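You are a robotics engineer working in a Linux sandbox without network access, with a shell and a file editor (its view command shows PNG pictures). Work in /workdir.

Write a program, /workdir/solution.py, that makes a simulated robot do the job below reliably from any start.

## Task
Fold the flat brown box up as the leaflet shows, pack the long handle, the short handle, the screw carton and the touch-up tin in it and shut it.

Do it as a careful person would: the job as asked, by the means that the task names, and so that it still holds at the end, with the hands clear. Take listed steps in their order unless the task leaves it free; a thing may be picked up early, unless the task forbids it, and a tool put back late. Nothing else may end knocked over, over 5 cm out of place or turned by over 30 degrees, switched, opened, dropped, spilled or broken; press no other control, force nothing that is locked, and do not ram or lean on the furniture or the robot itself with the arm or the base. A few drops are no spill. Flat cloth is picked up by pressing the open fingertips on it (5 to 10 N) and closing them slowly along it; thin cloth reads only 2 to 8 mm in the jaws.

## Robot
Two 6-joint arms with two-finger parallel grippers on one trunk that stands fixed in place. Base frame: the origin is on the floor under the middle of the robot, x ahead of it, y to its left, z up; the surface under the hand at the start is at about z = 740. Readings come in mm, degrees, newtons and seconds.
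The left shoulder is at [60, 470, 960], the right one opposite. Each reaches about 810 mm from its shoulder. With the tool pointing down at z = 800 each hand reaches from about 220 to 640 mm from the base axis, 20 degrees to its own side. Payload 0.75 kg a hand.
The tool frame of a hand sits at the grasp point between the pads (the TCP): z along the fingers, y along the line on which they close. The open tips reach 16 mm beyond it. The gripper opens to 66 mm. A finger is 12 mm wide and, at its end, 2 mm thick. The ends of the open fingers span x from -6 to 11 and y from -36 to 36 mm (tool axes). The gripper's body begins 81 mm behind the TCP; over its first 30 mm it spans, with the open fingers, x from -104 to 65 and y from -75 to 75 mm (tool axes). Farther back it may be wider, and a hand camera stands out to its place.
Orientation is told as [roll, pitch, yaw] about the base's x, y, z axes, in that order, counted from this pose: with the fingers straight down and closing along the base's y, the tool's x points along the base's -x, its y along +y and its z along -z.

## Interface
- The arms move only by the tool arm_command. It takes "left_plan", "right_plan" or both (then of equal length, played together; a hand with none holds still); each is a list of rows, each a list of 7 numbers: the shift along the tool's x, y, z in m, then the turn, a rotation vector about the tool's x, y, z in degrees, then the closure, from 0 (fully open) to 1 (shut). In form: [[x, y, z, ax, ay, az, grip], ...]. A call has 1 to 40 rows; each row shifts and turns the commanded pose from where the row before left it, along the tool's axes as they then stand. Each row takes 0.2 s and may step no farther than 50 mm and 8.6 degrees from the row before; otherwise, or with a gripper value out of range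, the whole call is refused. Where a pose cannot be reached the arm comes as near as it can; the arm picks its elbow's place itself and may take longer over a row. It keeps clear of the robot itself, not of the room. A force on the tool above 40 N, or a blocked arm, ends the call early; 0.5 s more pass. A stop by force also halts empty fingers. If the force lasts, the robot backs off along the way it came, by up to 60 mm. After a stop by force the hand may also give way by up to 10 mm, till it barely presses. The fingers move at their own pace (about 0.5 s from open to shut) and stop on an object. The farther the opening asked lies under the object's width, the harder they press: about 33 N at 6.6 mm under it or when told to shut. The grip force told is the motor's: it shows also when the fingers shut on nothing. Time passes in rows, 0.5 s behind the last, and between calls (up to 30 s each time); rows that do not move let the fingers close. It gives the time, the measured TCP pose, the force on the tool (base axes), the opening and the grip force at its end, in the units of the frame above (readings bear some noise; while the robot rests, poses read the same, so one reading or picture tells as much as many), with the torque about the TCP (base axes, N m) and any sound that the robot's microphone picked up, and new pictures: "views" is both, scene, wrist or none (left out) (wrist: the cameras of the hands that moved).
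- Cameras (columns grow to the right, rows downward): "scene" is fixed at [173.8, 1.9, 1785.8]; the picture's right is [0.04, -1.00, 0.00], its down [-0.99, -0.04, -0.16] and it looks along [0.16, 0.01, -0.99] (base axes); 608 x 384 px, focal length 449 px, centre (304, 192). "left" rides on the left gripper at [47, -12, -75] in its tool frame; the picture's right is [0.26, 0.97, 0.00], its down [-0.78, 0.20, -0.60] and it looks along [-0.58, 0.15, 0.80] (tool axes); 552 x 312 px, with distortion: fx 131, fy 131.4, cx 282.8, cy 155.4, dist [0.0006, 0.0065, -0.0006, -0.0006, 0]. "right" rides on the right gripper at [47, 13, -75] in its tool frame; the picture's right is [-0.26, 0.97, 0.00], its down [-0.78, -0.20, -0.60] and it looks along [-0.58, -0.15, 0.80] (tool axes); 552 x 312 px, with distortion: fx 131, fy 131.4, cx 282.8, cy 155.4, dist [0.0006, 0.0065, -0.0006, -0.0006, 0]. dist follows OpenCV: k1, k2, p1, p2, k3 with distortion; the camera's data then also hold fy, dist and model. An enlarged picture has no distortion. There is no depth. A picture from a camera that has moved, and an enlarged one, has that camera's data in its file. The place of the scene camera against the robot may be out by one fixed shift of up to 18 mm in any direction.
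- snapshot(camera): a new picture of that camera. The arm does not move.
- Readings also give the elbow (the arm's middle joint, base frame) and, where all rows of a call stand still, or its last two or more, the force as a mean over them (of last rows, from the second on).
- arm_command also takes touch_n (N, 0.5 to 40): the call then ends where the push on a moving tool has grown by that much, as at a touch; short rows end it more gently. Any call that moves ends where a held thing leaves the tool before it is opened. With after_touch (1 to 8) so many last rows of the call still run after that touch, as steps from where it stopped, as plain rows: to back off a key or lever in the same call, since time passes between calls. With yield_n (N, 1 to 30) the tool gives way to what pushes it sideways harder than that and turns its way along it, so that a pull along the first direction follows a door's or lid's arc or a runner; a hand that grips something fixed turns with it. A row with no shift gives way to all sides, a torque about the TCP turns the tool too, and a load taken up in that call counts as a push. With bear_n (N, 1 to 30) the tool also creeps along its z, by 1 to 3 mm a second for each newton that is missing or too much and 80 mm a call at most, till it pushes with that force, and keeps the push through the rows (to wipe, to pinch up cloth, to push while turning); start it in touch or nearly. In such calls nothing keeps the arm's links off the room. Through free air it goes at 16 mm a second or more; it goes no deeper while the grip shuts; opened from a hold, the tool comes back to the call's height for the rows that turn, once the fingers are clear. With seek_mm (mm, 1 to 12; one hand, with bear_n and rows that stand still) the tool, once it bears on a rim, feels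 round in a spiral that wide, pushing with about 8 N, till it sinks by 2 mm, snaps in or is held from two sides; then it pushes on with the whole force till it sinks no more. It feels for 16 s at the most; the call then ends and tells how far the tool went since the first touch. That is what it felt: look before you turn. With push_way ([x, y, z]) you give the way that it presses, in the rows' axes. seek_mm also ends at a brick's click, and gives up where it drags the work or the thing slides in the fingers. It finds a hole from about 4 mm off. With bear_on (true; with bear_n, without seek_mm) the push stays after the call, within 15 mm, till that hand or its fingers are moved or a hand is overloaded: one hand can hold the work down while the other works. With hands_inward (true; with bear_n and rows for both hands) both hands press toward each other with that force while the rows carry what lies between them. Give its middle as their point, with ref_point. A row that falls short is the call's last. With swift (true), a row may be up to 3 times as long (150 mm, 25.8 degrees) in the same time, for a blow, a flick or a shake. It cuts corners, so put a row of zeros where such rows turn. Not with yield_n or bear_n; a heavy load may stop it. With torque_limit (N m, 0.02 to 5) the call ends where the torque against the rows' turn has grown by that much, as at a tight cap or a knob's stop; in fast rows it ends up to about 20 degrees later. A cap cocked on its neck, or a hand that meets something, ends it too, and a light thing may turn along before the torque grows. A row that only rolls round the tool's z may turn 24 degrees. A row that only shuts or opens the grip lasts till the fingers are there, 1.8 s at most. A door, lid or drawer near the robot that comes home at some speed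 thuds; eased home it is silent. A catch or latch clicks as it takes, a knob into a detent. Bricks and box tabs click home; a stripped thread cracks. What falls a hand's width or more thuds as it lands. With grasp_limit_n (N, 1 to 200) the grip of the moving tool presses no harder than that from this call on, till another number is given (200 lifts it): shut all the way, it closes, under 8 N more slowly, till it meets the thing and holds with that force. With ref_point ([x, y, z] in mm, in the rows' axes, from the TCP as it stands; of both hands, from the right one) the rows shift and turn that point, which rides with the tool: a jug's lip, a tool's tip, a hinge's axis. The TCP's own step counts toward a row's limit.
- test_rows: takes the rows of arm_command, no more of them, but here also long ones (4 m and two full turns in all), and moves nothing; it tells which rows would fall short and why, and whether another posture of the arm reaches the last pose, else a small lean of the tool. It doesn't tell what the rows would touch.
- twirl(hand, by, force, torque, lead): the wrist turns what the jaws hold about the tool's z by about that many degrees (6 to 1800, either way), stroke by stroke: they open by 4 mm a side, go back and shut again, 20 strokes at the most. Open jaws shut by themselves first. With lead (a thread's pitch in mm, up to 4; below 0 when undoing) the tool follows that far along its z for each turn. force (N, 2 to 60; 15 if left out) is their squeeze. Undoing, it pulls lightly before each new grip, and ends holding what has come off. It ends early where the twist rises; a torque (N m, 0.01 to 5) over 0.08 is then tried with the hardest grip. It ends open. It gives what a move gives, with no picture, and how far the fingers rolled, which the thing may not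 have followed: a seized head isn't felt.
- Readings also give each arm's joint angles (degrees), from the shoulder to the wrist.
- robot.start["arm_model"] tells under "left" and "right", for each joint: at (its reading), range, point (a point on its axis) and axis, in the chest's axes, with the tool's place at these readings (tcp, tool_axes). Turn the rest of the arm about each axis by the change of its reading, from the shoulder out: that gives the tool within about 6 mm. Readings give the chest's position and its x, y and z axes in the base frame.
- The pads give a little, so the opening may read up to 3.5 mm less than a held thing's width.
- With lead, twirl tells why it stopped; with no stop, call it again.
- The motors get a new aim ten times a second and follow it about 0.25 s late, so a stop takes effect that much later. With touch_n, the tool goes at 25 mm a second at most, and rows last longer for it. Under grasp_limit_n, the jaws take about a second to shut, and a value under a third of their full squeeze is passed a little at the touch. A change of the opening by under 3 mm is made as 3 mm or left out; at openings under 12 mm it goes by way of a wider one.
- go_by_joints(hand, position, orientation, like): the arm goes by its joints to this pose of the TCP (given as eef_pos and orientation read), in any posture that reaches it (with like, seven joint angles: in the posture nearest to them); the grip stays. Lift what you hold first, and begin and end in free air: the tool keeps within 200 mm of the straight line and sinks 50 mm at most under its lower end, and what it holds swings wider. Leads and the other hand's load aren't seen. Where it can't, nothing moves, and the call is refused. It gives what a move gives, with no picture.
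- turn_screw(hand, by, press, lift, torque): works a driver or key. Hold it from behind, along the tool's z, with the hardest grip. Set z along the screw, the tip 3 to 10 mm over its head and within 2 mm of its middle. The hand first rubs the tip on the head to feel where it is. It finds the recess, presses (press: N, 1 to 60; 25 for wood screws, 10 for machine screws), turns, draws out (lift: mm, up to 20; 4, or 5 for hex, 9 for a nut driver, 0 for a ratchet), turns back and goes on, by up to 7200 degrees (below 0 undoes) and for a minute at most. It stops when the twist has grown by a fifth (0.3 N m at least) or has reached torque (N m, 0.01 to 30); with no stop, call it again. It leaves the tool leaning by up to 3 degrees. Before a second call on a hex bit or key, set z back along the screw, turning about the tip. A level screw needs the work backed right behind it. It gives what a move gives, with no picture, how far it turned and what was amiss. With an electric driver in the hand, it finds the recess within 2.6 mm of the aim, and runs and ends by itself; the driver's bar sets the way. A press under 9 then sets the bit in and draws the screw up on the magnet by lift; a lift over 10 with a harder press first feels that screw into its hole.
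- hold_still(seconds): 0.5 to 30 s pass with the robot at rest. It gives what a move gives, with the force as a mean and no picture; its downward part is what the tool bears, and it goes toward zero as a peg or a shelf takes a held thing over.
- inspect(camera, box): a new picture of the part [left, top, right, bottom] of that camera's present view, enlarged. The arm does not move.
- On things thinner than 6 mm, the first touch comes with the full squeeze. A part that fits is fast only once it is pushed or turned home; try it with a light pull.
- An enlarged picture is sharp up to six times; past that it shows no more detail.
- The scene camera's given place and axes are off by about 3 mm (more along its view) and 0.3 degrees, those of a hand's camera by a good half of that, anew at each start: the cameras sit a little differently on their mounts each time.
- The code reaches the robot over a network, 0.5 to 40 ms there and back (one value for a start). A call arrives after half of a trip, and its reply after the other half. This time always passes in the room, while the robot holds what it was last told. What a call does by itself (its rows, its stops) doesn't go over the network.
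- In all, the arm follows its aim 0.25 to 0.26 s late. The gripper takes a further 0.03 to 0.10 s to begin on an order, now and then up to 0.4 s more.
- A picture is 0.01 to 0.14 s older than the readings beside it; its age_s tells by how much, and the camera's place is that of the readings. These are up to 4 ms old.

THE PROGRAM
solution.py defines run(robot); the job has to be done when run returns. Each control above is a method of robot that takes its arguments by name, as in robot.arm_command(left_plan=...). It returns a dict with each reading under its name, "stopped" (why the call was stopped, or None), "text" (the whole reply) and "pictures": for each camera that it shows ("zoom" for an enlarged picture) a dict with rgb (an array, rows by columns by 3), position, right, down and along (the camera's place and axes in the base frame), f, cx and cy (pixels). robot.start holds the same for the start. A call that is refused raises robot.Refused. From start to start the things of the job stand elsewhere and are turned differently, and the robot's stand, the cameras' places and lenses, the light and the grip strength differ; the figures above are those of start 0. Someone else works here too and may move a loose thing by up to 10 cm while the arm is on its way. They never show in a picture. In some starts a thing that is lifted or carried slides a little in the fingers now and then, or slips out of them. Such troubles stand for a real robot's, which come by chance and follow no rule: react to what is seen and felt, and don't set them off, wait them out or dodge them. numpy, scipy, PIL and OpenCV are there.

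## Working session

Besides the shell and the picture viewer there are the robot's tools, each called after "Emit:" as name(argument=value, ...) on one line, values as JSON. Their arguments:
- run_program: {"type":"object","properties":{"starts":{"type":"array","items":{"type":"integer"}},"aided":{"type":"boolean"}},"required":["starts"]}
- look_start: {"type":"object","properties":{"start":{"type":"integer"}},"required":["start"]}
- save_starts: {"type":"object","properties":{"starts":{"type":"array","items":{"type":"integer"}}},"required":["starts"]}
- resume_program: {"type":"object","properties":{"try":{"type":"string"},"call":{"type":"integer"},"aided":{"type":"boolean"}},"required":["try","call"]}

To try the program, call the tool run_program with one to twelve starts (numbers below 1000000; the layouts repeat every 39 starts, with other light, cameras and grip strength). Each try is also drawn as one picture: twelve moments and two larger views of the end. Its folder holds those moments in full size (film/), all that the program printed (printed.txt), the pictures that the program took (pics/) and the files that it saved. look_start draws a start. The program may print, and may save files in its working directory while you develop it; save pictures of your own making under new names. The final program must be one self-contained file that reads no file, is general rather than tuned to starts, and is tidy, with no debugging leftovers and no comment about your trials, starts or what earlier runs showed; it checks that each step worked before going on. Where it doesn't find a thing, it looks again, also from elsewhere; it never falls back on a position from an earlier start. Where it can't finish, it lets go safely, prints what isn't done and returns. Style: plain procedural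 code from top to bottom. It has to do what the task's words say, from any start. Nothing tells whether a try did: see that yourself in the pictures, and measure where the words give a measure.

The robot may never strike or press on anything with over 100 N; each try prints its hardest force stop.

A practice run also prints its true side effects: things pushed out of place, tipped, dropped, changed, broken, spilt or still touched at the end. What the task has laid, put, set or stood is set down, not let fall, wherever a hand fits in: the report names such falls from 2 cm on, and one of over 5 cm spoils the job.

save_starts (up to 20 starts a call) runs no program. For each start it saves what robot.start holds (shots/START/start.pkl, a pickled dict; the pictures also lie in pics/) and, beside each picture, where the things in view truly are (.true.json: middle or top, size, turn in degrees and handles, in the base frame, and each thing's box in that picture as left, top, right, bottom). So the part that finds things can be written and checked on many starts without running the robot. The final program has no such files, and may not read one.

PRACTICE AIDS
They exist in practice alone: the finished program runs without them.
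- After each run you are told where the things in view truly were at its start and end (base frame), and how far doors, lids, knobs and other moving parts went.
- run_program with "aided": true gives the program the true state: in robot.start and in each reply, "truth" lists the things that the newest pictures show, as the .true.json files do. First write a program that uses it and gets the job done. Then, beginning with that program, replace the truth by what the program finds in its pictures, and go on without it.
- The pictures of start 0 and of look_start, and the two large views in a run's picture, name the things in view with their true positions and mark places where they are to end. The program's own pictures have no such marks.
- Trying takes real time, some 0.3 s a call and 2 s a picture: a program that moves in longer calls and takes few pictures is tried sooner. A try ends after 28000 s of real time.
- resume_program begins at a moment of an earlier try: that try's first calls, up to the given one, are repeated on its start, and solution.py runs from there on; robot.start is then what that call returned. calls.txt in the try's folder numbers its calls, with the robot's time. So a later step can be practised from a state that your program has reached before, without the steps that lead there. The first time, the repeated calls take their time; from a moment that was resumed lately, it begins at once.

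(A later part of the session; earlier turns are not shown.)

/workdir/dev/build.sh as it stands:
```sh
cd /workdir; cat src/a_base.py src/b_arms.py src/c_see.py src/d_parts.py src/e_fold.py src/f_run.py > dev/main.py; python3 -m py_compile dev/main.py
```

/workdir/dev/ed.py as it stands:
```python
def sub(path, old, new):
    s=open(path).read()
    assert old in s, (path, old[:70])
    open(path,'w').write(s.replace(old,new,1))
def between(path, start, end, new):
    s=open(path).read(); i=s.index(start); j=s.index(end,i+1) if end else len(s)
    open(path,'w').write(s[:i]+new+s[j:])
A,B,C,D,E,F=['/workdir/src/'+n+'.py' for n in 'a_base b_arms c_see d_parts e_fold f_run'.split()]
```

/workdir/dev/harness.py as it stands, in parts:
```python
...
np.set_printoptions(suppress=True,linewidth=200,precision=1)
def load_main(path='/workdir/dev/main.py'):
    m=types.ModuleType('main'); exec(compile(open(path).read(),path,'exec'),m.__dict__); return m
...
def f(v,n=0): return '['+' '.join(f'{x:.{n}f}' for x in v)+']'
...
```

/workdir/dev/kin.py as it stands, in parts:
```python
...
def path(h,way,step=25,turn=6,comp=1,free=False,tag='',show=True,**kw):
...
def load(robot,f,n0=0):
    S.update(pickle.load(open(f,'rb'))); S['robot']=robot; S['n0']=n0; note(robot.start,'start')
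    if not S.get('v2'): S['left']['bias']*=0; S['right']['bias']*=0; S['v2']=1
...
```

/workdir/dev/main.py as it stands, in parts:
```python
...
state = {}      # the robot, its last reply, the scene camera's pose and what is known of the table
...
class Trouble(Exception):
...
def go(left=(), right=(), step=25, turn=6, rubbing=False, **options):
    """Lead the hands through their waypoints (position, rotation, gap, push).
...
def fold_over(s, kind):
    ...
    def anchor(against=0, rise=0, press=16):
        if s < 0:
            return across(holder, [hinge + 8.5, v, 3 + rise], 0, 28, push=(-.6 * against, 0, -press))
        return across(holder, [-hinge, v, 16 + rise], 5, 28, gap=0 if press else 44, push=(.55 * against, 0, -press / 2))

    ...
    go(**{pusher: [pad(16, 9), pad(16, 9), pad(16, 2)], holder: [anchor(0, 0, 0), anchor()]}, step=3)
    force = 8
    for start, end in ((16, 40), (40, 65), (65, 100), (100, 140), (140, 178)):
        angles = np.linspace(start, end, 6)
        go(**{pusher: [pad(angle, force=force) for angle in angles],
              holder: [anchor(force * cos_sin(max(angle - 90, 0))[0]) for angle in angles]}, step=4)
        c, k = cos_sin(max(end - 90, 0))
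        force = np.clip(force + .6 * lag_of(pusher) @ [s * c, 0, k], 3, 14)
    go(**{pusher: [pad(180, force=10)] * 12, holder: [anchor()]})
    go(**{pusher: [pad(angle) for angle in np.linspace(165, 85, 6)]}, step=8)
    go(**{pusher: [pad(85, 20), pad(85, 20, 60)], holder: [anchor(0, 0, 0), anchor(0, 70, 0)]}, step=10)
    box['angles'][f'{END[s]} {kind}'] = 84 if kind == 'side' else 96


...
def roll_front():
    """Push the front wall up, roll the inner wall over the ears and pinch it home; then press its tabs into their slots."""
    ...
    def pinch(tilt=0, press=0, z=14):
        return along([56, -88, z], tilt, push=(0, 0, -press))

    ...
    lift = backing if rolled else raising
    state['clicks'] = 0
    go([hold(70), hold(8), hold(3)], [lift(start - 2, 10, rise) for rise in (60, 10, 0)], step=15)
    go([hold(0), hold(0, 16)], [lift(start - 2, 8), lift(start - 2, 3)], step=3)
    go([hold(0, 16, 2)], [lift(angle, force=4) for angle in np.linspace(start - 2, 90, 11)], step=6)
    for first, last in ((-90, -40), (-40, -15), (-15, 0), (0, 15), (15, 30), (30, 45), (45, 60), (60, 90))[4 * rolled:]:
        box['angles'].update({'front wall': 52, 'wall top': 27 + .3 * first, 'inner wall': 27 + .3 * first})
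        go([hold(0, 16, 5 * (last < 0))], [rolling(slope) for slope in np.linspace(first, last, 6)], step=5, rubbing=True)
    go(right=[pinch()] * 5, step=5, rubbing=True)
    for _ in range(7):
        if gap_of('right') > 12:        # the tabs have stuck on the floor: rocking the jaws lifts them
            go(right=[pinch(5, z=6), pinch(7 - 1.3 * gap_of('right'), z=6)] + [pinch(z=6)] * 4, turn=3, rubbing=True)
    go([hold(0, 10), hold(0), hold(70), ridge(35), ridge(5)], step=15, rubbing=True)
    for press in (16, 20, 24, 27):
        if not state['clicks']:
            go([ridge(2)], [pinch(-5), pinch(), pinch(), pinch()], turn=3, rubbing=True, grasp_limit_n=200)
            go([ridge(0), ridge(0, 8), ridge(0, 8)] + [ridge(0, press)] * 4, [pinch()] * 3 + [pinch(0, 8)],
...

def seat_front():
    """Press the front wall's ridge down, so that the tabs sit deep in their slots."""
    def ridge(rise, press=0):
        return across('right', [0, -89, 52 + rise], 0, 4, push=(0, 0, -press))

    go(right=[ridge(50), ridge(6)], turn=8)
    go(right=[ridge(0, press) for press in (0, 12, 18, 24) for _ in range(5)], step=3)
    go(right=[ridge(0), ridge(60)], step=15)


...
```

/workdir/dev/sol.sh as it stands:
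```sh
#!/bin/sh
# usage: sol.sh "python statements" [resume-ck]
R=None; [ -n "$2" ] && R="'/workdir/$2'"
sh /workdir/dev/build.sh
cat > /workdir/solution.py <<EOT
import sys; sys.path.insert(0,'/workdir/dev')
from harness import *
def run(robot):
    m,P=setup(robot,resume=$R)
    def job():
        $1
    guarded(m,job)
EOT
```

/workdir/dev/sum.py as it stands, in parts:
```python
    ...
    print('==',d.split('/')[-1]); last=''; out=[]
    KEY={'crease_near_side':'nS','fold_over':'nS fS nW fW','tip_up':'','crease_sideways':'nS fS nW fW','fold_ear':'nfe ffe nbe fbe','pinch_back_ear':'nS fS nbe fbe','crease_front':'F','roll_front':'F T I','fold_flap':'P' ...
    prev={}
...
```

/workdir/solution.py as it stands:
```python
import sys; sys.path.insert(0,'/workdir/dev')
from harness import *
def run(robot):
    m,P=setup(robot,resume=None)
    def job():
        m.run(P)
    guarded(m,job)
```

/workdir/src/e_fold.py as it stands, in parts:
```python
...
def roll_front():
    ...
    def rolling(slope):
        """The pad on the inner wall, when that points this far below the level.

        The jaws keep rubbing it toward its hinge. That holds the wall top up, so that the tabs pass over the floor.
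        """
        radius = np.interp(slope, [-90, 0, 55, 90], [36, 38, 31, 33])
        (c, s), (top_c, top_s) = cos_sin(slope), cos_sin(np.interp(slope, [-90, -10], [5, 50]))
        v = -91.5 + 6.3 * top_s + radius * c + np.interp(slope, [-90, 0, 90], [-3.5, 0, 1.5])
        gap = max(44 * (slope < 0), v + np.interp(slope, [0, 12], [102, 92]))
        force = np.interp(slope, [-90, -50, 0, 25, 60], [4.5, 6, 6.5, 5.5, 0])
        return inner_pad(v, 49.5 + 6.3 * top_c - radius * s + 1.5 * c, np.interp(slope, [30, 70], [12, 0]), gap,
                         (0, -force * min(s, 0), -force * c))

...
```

```bash
cd /workdir && cat > /tmp/e.py <<'EOF'
from ed import *
sub(E,"""    go(**{pusher: [pad(180, force=10)] * 12, holder: [anchor()]})
""","""    go(**{pusher: [pad(180, force=10)] * 12, holder: [anchor()]})
    if kind == 'side':      # held down for a while, it springs back less
        state['reply'] = state['robot'].hold_still(seconds=25)
""")
EOF
PYTHONPATH=dev python3 /tmp/e.py && sh dev/sol.sh "m.bring_box=lambda:None; m.fold_sides(); m.fold_ears(); m.fold('front wall',12,m.crease_front); m.fold('front wall', 80, m.roll_front, carrying=('wall top', 'inner wall'),tries=1)" runs/069_start18/ck96.pkl
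```

```text
(no output)
```

Emit:
resume_program(try="069_start18", call=96, aided=true)

```text
start 18: the program ran to its end; ended at 560 s after 118 calls; force stops 0; side effects: none; picture: runs/070_start18/film.png
truly, at the start (base frame, mm): flat brown box middle [304.0, 153.0, 741.0], turned -11.0 degrees; long handle middle [267.0, -125.0, 748.0], turned 8.0 degrees; flat brown box inside top [304.0, 155.0, 743.0], turned -11.0 degrees; short handle middle [291.0, -326.0, 748.0], turned 33.0 degrees; screw carton middle [489.0, -243.0, 750.0], turned 50.0 degrees; touch-up tin middle [490.0, -171.0, 751.0], turned -97.0 degrees; flat brown box front wall middle [283.0, 40.0, 741.0], turned to -0.0 degrees (shut 90.0, open 0.0); flat brown box wall top middle [277.0, 13.0, 741.0], turned to -0.0 degrees (shut 90.0, open 0.0); flat brown box inner wall middle [272.0, -14.0, 741.0], turned to 0.0 degrees (shut 90.0, open 0.0); flat brown box left front ear middle [159.0, 61.0, 741.0], turned to -0.0 degrees (shut 90.0, open 0.0); flat brown box right front ear middle [406.0, 14.0, 741.0], turned to -0.0 degrees (shut 90.0, open 0.0); flat brown box left side middle [181.0, 177.0, 741.0], turned to 0.0 degrees (shut 90.0, open 0.0); flat brown box right side middle [428.0, 130.0, 741.0], turned to 0.0 degrees (shut 90.0, open 0.0); flat brown box back wall middle [326.0, 267.0, 741.0], turned to -0.0 degrees (shut 90.0, open 0.0); flat brown box left back ear middle [202.0, 290.0, 741.0], turned to 0.0 degrees (shut 90.0, open 0.0); flat brown box right back ear middle [449.0, 243.0, 741.0], turned to 0.0 degrees (shut 90.0, open 0.0)
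truly, at the end (base frame, mm): flat brown box middle [418.0, 40.0, 741.0], turned -13.0 degrees; long handle middle [392.0, -285.0, 748.0], turned -91.0 degrees; flat brown box inside top [418.0, 42.0, 743.0], turned -13.0 degrees; short handle middle [291.0, -326.0, 748.0], turned 33.0 degrees; screw carton middle [489.0, -243.0, 750.0], turned 50.0 degrees; touch-up tin middle [324.0, -232.0, 751.0], turned -97.0 degrees; flat brown box wall top middle [398.0, -46.0, 789.0], turned to 93.5 degrees (shut 90.0, open 0.0); flat brown box front wall middle [397.0, -49.0, 766.0], turned to 89.4 degrees (shut 90.0, open 0.0); flat brown box inner wall middle [399.0, -42.0, 766.0], turned to 85.6 degrees (shut 90.0, open 0.0); flat brown box right front ear middle [469.0, -62.0, 765.0], turned to 89.6 degrees (shut 90.0, open 0.0); flat brown box left lid wing middle [357.0, 290.0, 748.0], turned to 1.3 degrees (shut 90.0, open 0.0); flat brown box lid middle [469.0, 261.0, 747.0], turned to -1.5 degrees (shut 90.0, open 0.0); flat brown box left back ear middle [337.0, 176.0, 766.0], turned to -16.5 degrees (shut 90.0, open 0.0); flat brown box left front ear middle [328.0, -30.0, 765.0], turned to 89.6 degrees (shut 90.0, open 0.0); flat brown box lid flap middle [492.0, 364.0, 751.0], turned to 0.1 degrees (shut 90.0, open 0.0); flat brown box back wall middle [444.0, 153.0, 743.0], turned to 3.4 degrees (shut 90.0, open 0.0)
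truly, parts that move: flat brown box front wall turns from 90 (shut) to 0 (open) degrees: -0 at the start, -0 to 90.6 on the way, 89.4 at the end; flat brown box wall top turns from 90 (shut) to 0 (open) degrees: -0 at the start, -0 to 98.4 on the way, 93.5 at the end; flat brown box inner wall turns from 90 (shut) to 0 (open) degrees: 0 at the start, 0 to 108.3 on the way, 85.6 at the end; flat brown box left front ear turns from 90 (shut) to 0 (open) degrees: -0 at the start, -76.5 to 167.7 on the way, 89.6 at the end; flat brown box right front ear turns from 90 (shut) to 0 (open) degrees: -0 at the start, -74.9 to 162.8 on the way, 89.6 at the end; flat brown box left side turns from 90 (shut) to 0 (open) degrees: 0 at the start, 0 to 161.7 on the way, 90.5 at the end; flat brown box right side turns from 90 (shut) to 0 (open) degrees: 0 at the start, 0 to 161.2 on the way, 90.5 at the end; flat brown box back wall turns from 90 (shut) to 0 (open) degrees: -0 at the start, -0 to 19.2 on the way, 3.4 at the end
```

```bash
cd /workdir && python3 dev/sum.py 070 | cut -c1-1500; grep -E "fold_over|fold_ear" runs/070_start18/out.txt | sed -E 's/ +[lLrR]\[[^]]*\]e\[[^]]*\]F\[[^]]*\]g[0-9]+//g' | tr '\n' ';' | sed 's/fold_over//g; s/fold_ear//g'; echo; grep -E "roll_front" runs/070_start18/out.txt | sed -n '3,24p' | sed -E 's/roll_front +[lL]\[[^]]*\]e\[[^]]*\]F\[[^]]*\]g[0-9]+//' | cut -c1-100
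```

```text
== 070_start18
  111:fold_over nS97/100@376,36,3; 119:crease_sid fS26/37; 134:fold_over fS96/98@388,40,3; 144:fold_ear nfe93/88 ffe-42/20 nbe-44/11 fbe-42/37; 154:fold_ear ffe90/86; 164:fold_ear nbe-15/-18; 174:fold_ear nfe94/87 sure0.83; 182:crease_fro F20/22; 214:roll_front F89/84 T94/80 I86/100@420,45,-13 sure0.87;
97  nS=16;98  ;99  nS=46;100  nS=72;101  nS=98;102  nS=132;103  nfe=-14 nS=144 nbe=-14;104  nfe=-31 nS=150 nbe=-31;105  nfe=-76 nS=162 nbe=-77;106  nfe=-44 nS=97 nbe=-44;107  ;120  ;121  ;122  nS=97 fS=47;123  nS=100 fS=53;124  nS=98 fS=97;125  nS=96 fS=135 fbe=-3 L=-2;126  ffe=-8 fS=140 fbe=-8;127  ffe=-21 fS=146 fbe=-21;128  ffe=-75 fS=161 fbe=-75;129  ffe=-42 fS=96 fbe=-42;130  ;135  ;136  ;137  nfe=158 nS=90;138  nfe=168;139  nfe=93 nS=87;140  ;145  ;146  ;147  ffe=151 fS=88;148  ffe=163 fS=86;149  ffe=90;150  ;155  nbe=-36;156  ;157  nS=93 nbe=-15;158  ;159  B=6;160  B=4;165  ;166  ;167  ;168  ;169  nS=94 B=10;170  B=4;
185  R[59 -118 106]e[-0 1 3]F[-9 -10 1]g44 F=85 T=8 I=7
186  R[58 -85 90]e[-1 1 -1]F[-8 -10 4]g44 F=91 T=37 I=13 ffe=92
187  R[58 -80 71]e[-1 -1 -5]F[-7 -6 5]g51 T=64
188  R[58 -79 56]e[-1 -1 -9]F[-9 -6 5]g54 T=84 nfe=95 ffe=95 nS=88 fS=88
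189  R[58 -78 52]e[-1 -4 -5]F[1 1 10]g42 T=92 I=11 nfe=93 ffe=93
190  R[58 -80 49]e[-1 -3 -1]F[0 0 11]g37 T=97 I=13 nS=90 fS=90
191  R[58 -82 47]e[-1 -2 1]F[-12 -13 9]g31 I=23
192  R[59 -84 46]e[0 -2 3]F[-12 -17 7]g24 I=39
193  R[59 -87 44]e[0 2 8]F[11 13 2]g17 I=59 nfe=91 ffe=91
194  R[60 -87 44]e[1 1 14]F[-15 -14 13]g17 
195  R[62 -85 40]e[3 3 18]F[-9 -11 18]g18 
196  R[62 -85 36]e[3 3 14]F[-13 -14 12]g19 F=89 I=62 nfe=90 ffe=90
197  R[63 -85 34]e[4 3 12]F[-9 -10 10]g20 
198  R[62 -85 34]e[3 3 12]F[-11 -13 10]g20 
199  R[62 -85 34]e[3 3 12]F[-11 -11 10]g19 T=96 I=64
200  R[62 -85 34]e[3 3 12]F[-10 -11 10]g20 
201  R[62 -85 34]e[3 3 12]F[-11 -13 12]g19 
202  r[62 -85 34]e[3 3 12]F[-8 -10 12]g19 I=66
203  R[61 -88 35]e[2 0 5]F[-9 -10 3]g16 T=82 I=84
204  R[61 -88 35]e[2 0 5]F[5 4 19]g16 
205  R[61 -88 35]e[2 -0 5]F[-11 -12 5]g11 T=70 I=105
206  R[62 -88 35]e[3 -0 5]F[-5 -6 16]g11 
```

```bash
cd /workdir && cat > /tmp/e.py <<'EOF'
from ed import *
sub(E,"""    if kind == 'side':      # held down for a while, it springs back less
        state['reply'] = state['robot'].hold_still(seconds=25)
""","")
EOF
PYTHONPATH=dev python3 /tmp/e.py && cat > dev/exp.sh <<'EOF'
#!/bin/sh
# exp.sh ck 'block'   : roll_front with the rescue replaced by block
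cd /workdir; sh dev/sol.sh "m.roll_front()" $1
python3 - "$2" <<'EOT'
import sys
s=open('/workdir/dev/main.py').read(); i=s.index("    go(right=[pinch()] * 5, step=5"); j=s.index("def seat_front")
open('/workdir/dev/main.py','w').write(s[:i]+''.join('    '+l+'\n' for l in sys.argv[1].split('\n'))+'\n\n'+s[j:])
EOT
EOF
sh dev/exp.sh runs/069_start18/ck212.pkl "go(right=[pinch(z=27)] * 5, step=5, rubbing=True)
for _ in range(3): go(right=[pinch(z=27)] * 8, rubbing=True)
for _ in range(3): go(right=[pinch(z=27,press=-4)] * 8, rubbing=True)
for _ in range(3): go(right=[pinch(-5,z=27),pinch(z=27),pinch(z=27),pinch(z=27)], turn=3, rubbing=True)
go([hold(0, 10), hold(0), hold(30)], step=15, rubbing=True)
for _ in range(3): go(right=[pinch(-5,z=27),pinch(z=27),pinch(z=27),pinch(z=27)], turn=3, rubbing=True)"
cat > dev/rl.sh <<'EOF'
grep -hE "roll_front|^#!" runs/$1_*/out.txt | sed -n "${2:-10},\$p" | sed -E 's/roll_front +[lL]\[[^]]*\]e\[[^]]*\]F\[[^]]*\]g[0-9]+//; s/ (nfe|ffe|nS|fS)=[0-9]+//g' | cut -c1-90
EOF
```

```text
(no output)
```

Emit:
resume_program(try="069_start18", call=212, aided=true)

```text
start 18: the program ran to its end; ended at 527 s after 25 calls; force stops 0; side effects: order box front is still touched; order box inner is still touched; picture: runs/071_start18/film.png
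truly, at the start (base frame, mm): flat brown box middle [304.0, 153.0, 741.0], turned -11.0 degrees; long handle middle [267.0, -125.0, 748.0], turned 8.0 degrees; flat brown box inside top [304.0, 155.0, 743.0], turned -11.0 degrees; short handle middle [291.0, -326.0, 748.0], turned 33.0 degrees; screw carton middle [489.0, -243.0, 750.0], turned 50.0 degrees; touch-up tin middle [490.0, -171.0, 751.0], turned -97.0 degrees; flat brown box front wall middle [283.0, 40.0, 741.0], turned to -0.0 degrees (shut 90.0, open 0.0); flat brown box wall top middle [277.0, 13.0, 741.0], turned to -0.0 degrees (shut 90.0, open 0.0); flat brown box inner wall middle [272.0, -14.0, 741.0], turned to 0.0 degrees (shut 90.0, open 0.0); flat brown box left front ear middle [159.0, 61.0, 741.0], turned to -0.0 degrees (shut 90.0, open 0.0); flat brown box right front ear middle [406.0, 14.0, 741.0], turned to -0.0 degrees (shut 90.0, open 0.0); flat brown box left side middle [181.0, 177.0, 741.0], turned to 0.0 degrees (shut 90.0, open 0.0); flat brown box right side middle [428.0, 130.0, 741.0], turned to 0.0 degrees (shut 90.0, open 0.0); flat brown box back wall middle [326.0, 267.0, 741.0], turned to -0.0 degrees (shut 90.0, open 0.0); flat brown box left back ear middle [202.0, 290.0, 741.0], turned to 0.0 degrees (shut 90.0, open 0.0); flat brown box right back ear middle [449.0, 243.0, 741.0], turned to 0.0 degrees (shut 90.0, open 0.0)
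truly, at the end (base frame, mm): flat brown box middle [387.0, 22.0, 741.0], turned 7.0 degrees; long handle middle [392.0, -285.0, 748.0], turned -91.0 degrees; flat brown box inside top [387.0, 23.0, 743.0], turned 7.0 degrees; short handle middle [291.0, -326.0, 748.0], turned 33.0 degrees; screw carton middle [489.0, -243.0, 750.0], turned 50.0 degrees; touch-up tin middle [324.0, -232.0, 751.0], turned -97.0 degrees; flat brown box right front ear middle [469.0, -58.0, 766.0], turned to 89.5 degrees (shut 90.0, open 0.0); flat brown box wall top middle [397.0, -67.0, 789.0], turned to 95.3 degrees (shut 90.0, open 0.0); flat brown box inner wall middle [396.0, -55.0, 767.0], turned to 64.2 degrees (shut 90.0, open 0.0); flat brown box front wall middle [398.0, -70.0, 766.0], turned to 88.7 degrees (shut 90.0, open 0.0); flat brown box left back ear middle [302.0, 103.0, 766.0], turned to 84.8 degrees (shut 90.0, open 0.0); flat brown box back wall middle [373.0, 137.0, 743.0], turned to 3.2 degrees (shut 90.0, open 0.0); flat brown box left side middle [286.0, 10.0, 766.0], turned to 89.8 degrees (shut 90.0, open 0.0); flat brown box right side middle [488.0, 34.0, 766.0], turned to 89.8 degrees (shut 90.0, open 0.0); flat brown box right back ear middle [450.0, 122.0, 766.0], turned to 81.5 degrees (shut 90.0, open 0.0); flat brown box left front ear middle [325.0, -75.0, 766.0], turned to 89.5 degrees (shut 90.0, open 0.0)
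truly, parts that move: flat brown box front wall turns from 90 (shut) to 0 (open) degrees: -0 at the start, -0 to 92.8 on the way, 88.7 at the end; flat brown box wall top turns from 90 (shut) to 0 (open) degrees: -0 at the start, -0 to 96.1 on the way, 95.3 at the end; flat brown box inner wall turns from 90 (shut) to 0 (open) degrees: 0 at the start, 0 to 64.3 on the way, 64.2 at the end; flat brown box left front ear turns from 90 (shut) to 0 (open) degrees: -0 at the start, -31 to 155.5 on the way, 89.5 at the end; flat brown box right front ear turns from 90 (shut) to 0 (open) degrees: -0 at the start, -19.8 to 151.2 on the way, 89.5 at the end; flat brown box left side turns from 90 (shut) to 0 (open) degrees: 0 at the start, 0 to 149.7 on the way, 89.8 at the end; flat brown box right side turns from 90 (shut) to 0 (open) degrees: 0 at the start, 0 to 145.5 on the way, 89.8 at the end; flat brown box back wall turns from 90 (shut) to 0 (open) degrees: -0 at the start, -0 to 19.5 on the way, 3.2 at the end
```

```bash
cd /workdir && sh dev/rl.sh 071
```

```text
222  R[60 -77 56]e[1 5 13]F[-14 -11 14]g38 T=52 I=56
223  R[62 -88 41]e[3 1 5]F[0 3 -1]g17 F=89 T=96 I=63
224  R[61 -89 46]e[2 -1 3]F[-7 -6 -5]g17 
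225  R[61 -89 46]e[2 -1 3]F[-6 -6 -5]g17 
226  R[61 -89 47]e[2 -1 4]F[-5 -3 -4]g17 
227  R[62 -88 47]e[3 -0 4]F[-3 -3 -4]g17 
228  R[62 -88 47]e[3 -0 4]F[-5 -4 -6]g17 
229  R[62 -88 48]e[3 -0 5]F[-1 -0 -5]g17 
230  R[63 -88 49]e[4 0 6]F[-1 0 -5]g17 
231  R[61 -90 43]e[2 -2 -0]F[-10 -11 0]g16 
232  R[61 -90 44]e[2 -2 1]F[-11 -12 2]g16 
233  R[61 -90 44]e[2 -2 1]F[-13 -13 2]g16 
234  r[61 -90 44]e[2 -2 1]F[-10 -11 2]g16 
235  R[63 -90 46]e[4 -2 3]F[-11 -12 4]g15 
236  R[63 -90 46]e[4 -2 3]F[-11 -12 4]g15 
237  R[62 -88 47]e[3 -0 4]F[-11 -12 5]g15 
```

```bash
cd /workdir && sed -i 's/\[36, 38, 31, 33\]/[36, 38, 37, 38]/' src/e_fold.py && sh dev/exp.sh runs/069_start18/ck212.pkl "go(right=[pinch()] * 5, step=5, rubbing=True)
for _ in range(6):
    go(right=[pinch(8, z=6)] * 3, turn=3, rubbing=True)
    go(right=[pinch(4, z=18)] + [pinch(4 - gap_of('right'), z=18)] * 4, turn=3, rubbing=True)"
```

```text
(no output)
```

Emit:
resume_program(try="069_start18", call=212, aided=true)

```text
start 18: the program ran to its end; ended at 533 s after 24 calls; force stops 0; side effects: order box is still touched; order box front is still touched; order box inner is still touched; picture: runs/072_start18/film.png
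truly, at the start (base frame, mm): flat brown box middle [304.0, 153.0, 741.0], turned -11.0 degrees; long handle middle [267.0, -125.0, 748.0], turned 8.0 degrees; flat brown box inside top [304.0, 155.0, 743.0], turned -11.0 degrees; short handle middle [291.0, -326.0, 748.0], turned 33.0 degrees; screw carton middle [489.0, -243.0, 750.0], turned 50.0 degrees; touch-up tin middle [490.0, -171.0, 751.0], turned -97.0 degrees; flat brown box front wall middle [283.0, 40.0, 741.0], turned to -0.0 degrees (shut 90.0, open 0.0); flat brown box wall top middle [277.0, 13.0, 741.0], turned to -0.0 degrees (shut 90.0, open 0.0); flat brown box inner wall middle [272.0, -14.0, 741.0], turned to 0.0 degrees (shut 90.0, open 0.0); flat brown box left front ear middle [159.0, 61.0, 741.0], turned to -0.0 degrees (shut 90.0, open 0.0); flat brown box right front ear middle [406.0, 14.0, 741.0], turned to -0.0 degrees (shut 90.0, open 0.0); flat brown box left side middle [181.0, 177.0, 741.0], turned to 0.0 degrees (shut 90.0, open 0.0); flat brown box right side middle [428.0, 130.0, 741.0], turned to 0.0 degrees (shut 90.0, open 0.0); flat brown box back wall middle [326.0, 267.0, 741.0], turned to -0.0 degrees (shut 90.0, open 0.0); flat brown box left back ear middle [202.0, 290.0, 741.0], turned to 0.0 degrees (shut 90.0, open 0.0); flat brown box right back ear middle [449.0, 243.0, 741.0], turned to 0.0 degrees (shut 90.0, open 0.0)
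truly, at the end (base frame, mm): flat brown box middle [386.0, 19.0, 741.0], turned 7.0 degrees; long handle middle [392.0, -285.0, 748.0], turned -91.0 degrees; flat brown box inside top [385.0, 21.0, 743.0], turned 7.0 degrees; short handle middle [291.0, -326.0, 748.0], turned 33.0 degrees; screw carton middle [489.0, -243.0, 750.0], turned 50.0 degrees; touch-up tin middle [324.0, -232.0, 751.0], turned -97.0 degrees; flat brown box right front ear middle [468.0, -60.0, 766.0], turned to 89.6 degrees (shut 90.0, open 0.0); flat brown box inner wall middle [396.0, -66.0, 767.0], turned to 100.8 degrees (shut 90.0, open 0.0); flat brown box front wall middle [396.0, -72.0, 766.0], turned to 89.6 degrees (shut 90.0, open 0.0); flat brown box wall top middle [396.0, -69.0, 790.0], turned to 79.6 degrees (shut 90.0, open 0.0); flat brown box left back ear middle [300.0, 100.0, 766.0], turned to 84.8 degrees (shut 90.0, open 0.0); flat brown box back wall middle [372.0, 134.0, 743.0], turned to 2.5 degrees (shut 90.0, open 0.0); flat brown box left side middle [284.0, 7.0, 766.0], turned to 88.8 degrees (shut 90.0, open 0.0); flat brown box right side middle [487.0, 31.0, 766.0], turned to 88.8 degrees (shut 90.0, open 0.0); flat brown box right back ear middle [450.0, 119.0, 766.0], turned to 81.4 degrees (shut 90.0, open 0.0); flat brown box left front ear middle [324.0, -77.0, 766.0], turned to 89.6 degrees (shut 90.0, open 0.0)
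truly, parts that move: flat brown box front wall turns from 90 (shut) to 0 (open) degrees: -0 at the start, -0 to 92.6 on the way, 89.6 at the end; flat brown box wall top turns from 90 (shut) to 0 (open) degrees: -0 at the start, -0 to 94.2 on the way, 79.6 at the end; flat brown box inner wall turns from 90 (shut) to 0 (open) degrees: 0 at the start, 0 to 109.9 on the way, 100.8 at the end; flat brown box left front ear turns from 90 (shut) to 0 (open) degrees: -0 at the start, -0 to 116 on the way, 89.6 at the end; flat brown box right front ear turns from 90 (shut) to 0 (open) degrees: -0 at the start, -0 to 114 on the way, 89.6 at the end; flat brown box left side turns from 90 (shut) to 0 (open) degrees: 0 at the start, 0 to 90.4 on the way, 88.8 at the end; flat brown box right side turns from 90 (shut) to 0 (open) degrees: 0 at the start, 0 to 91.6 on the way, 88.8 at the end; flat brown box back wall turns from 90 (shut) to 0 (open) degrees: -0 at the start, -0 to 2.5 on the way, 2.5 at the end
```

```bash
cd /workdir && sh dev/rl.sh 072 6
```

```text
218  R[58 -78 62]e[-1 -0 -3]F[-6 -4 11]g54 T=66 I=20
219  R[59 -76 58]e[-0 -2 2]F[-3 -6 16]g45 T=73
220  R[60 -77 57]e[1 -1 9]F[-1 -2 24]g42 I=22
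221  R[60 -76 55]e[1 2 13]F[-15 -14 17]g40 T=64 I=40
222  R[60 -76 54]e[1 5 16]F[-16 -14 17]g38 I=47
223  R[61 -87 37]e[2 2 5]F[11 14 0]g18 F=89 T=94 I=66
224  R[61 -87 37]e[2 1 7]F[-5 -3 0]g18 
225  R[64 -82 36]e[1 4 14]F[-15 -16 15]g20 F=90 T=88 I=72
226  R[63 -93 38]e[4 -0 5]F[8 9 -4]g16 F=89 T=83 I=82
227  R[65 -83 36]e[1 2 14]F[-7 -6 16]g17 F=90 T=78 I=87
228  R[63 -93 38]e[4 -1 4]F[13 13 -3]g13 T=71 I=102
229  R[65 -86 35]e[2 -0 13]F[-16 -16 16]g13 T=69 I=104
230  R[62 -93 35]e[3 -3 1]F[13 14 -4]g10 I=110
231  R[65 -88 33]e[2 -2 11]F[-16 -18 15]g10 T=80 I=101 heard: click, click
232  R[61 -94 33]e[2 -4 -1]F[15 14 -5]g10 
233  R[64 -89 32]e[1 -3 10]F[-16 -19 12]g10 
234  R[62 -94 32]e[3 -4 -2]F[15 13 -6]g9 
235  R[64 -89 31]e[1 -3 9]F[-17 -17 13]g10 
236  R[61 -94 31]e[2 -5 -3]F[14 14 -6]g9 
```

```bash
cd /workdir && cat > dev/moved.py <<'EOF'
"list jumps in true places of things between records"
import sys,glob; sys.path.insert(0,'/workdir/dev')
from harness import *
for run in sorted(glob.glob(sys.argv[1])):
    try: D=pickle.load(open(run+'/data.pkl','rb'))
    except Exception as e: continue
    last={}; out=[]
    for d in D:
        for n in ('long handle','short handle','screw carton','touch-up tin','leaflet','flat brown box'):
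            if n in d['T']:
                c=np.array(d['T'][n]['centre'][:2]); 
                if n in last and np.linalg.norm(c-last[n])>(22 if 'box' in n else 5):
                    bel=d['parts'].get(n,0) if n in('long handle','short handle','screw carton','touch-up tin') else None
                    out.append(f"{d['n']}:{n[:5]}{f(last[n])}>{f(c-last[n])}")
                last[n]=c
    print(run[-11:],*out)
EOF
python3 dev/moved.py 'runs/069*'; sed -n '/^5[2-9] /p;/^3[3-5] /p' runs/069_start8/out.txt | cut -c1-170
```

```text
069_start10 60:long [227 -133]>[167 -121] 70:short[375 -159]>[-98 -96] 80:screw[520 -169]>[-122 -47] 88:flat [279 131]>[85 -86] 126:leafl[622 131]>[5 -1] 296:flat [378 32]>[0 -80] 390:flat [379 -49]>[5 58] 398:flat [384 9]>[-3 -56]
069_start18 41:long [267 -125]>[125 -160] 50:touch[490 -171]>[-166 -61] 58:flat [304 153]>[50 -111] 266:flat [386 26]>[1 -79] 416:long [392 -285]>[4 292] 425:short[291 -326]>[83 279] 434:screw[489 -243]>[-109 146] 444:touch[324 -232]>[131 170]
069_start30 41:screw[538 -191]>[-61 -49] 49:flat [293 48]>[77 -17] 87:leafl[631 95]>[6 -2] 245:flat [379 24]>[10 -68] 275:leafl[637 93]>[5 1] 326:long [273 -244]>[121 254] 387:short[238 -406]>[120 149] 396:short[358 -257]>[11 213] 405:long [394 10]>[-1 -5] 405:short[369 -44]>[-1 -6] 405:screw[477 -240]>[-102 145] 415:touch[426 -278]>[27 212]
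069_start37 41:long [477 -99]>[-55 -184] 55:short[260 -181]>[18 -21] 73:short[278 -202]>[145 -200] 82:touch[266 -91]>[98 -240] 90:flat [263 191]>[109 -143] 98:flat [372 48]>[13 -21] 304:flat [385 30]>[0 -79] 383:long [422 -283]>[-42 289] 392:short[423 -402]>[-64 356] 401:screw[340 -263]>[24 166] 411:touch[364 -331]>[80 261]
/069_start5 42:long [363 -80]>[-80 -206] 51:short[400 -178]>[-22 -51] 60:screw[573 -2]>[-202 -286] 69:touch[546 -143]>[-130 -181] 77:flat [387 150]>[-2 -116] 151:flat [401 44]>[-13 -20] 250:flat [388 22]>[-3 -77] 330:long [283 -286]>[118 281] 339:short[378 -229]>[-9 174] 348:screw[371 -288]>[-2 186] 358:touch[416 -324]>[34 242]
/069_start8 65:long [367 -108]>[64 -38] 83:long [431 -146]>[-19 -77] 92:screw[545 -50]>[-262 -175] 100:flat [405 210]>[-5 -165] 274:flat [394 34]>[-4 -83] 354:long [412 -223]>[-19 228] 364:short[391 -306]>[-26 260] 374:screw[283 -225]>[86 127] 383:touch[659 -137]>[-236 -84] 393:touch[423 -221]>[28 152]
33 move_part  l[5 182 245]e[0 1 0]F[2 -1 -1]g66 R[-167 -279 17]e[-0 0 -1]F[2 1 3]g38 
34 move_part  l[5 182 245]e[0 1 0]F[2 -0 -0]g66 R[-170 -280 17]e[-3 -1 -2]F[0 1 2]g16 
54 move_part  l[100 209 237]e[0 1 -1]F[1 0 1]g66 R[-164 -279 95]e[1 -0 -1]F[-5 -8 1]g66 
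56 move_part  l[100 209 237]e[0 1 -1]F[1 -0 -0]g66 R[-171 -280 17]e[-2 -1 -1]F[-0 -2 3]g38 
57 move_part  l[100 209 237]e[0 1 -1]F[1 -0 1]g66 R[-173 -281 16]e[-4 -2 -3]F[-2 -3 1]g0 
58 let_go  l[100 209 237]e[0 1 -1]F[2 0 0]g66 R[-172 -281 16]e[-4 -2 -3]F[-2 -4 1]g0 
59 let_go  l[100 209 237]e[0 1 -1]F[1 0 -0]g66 R[-168 -278 48]e[1 1 -1]F[1 1 -6]g0 
```

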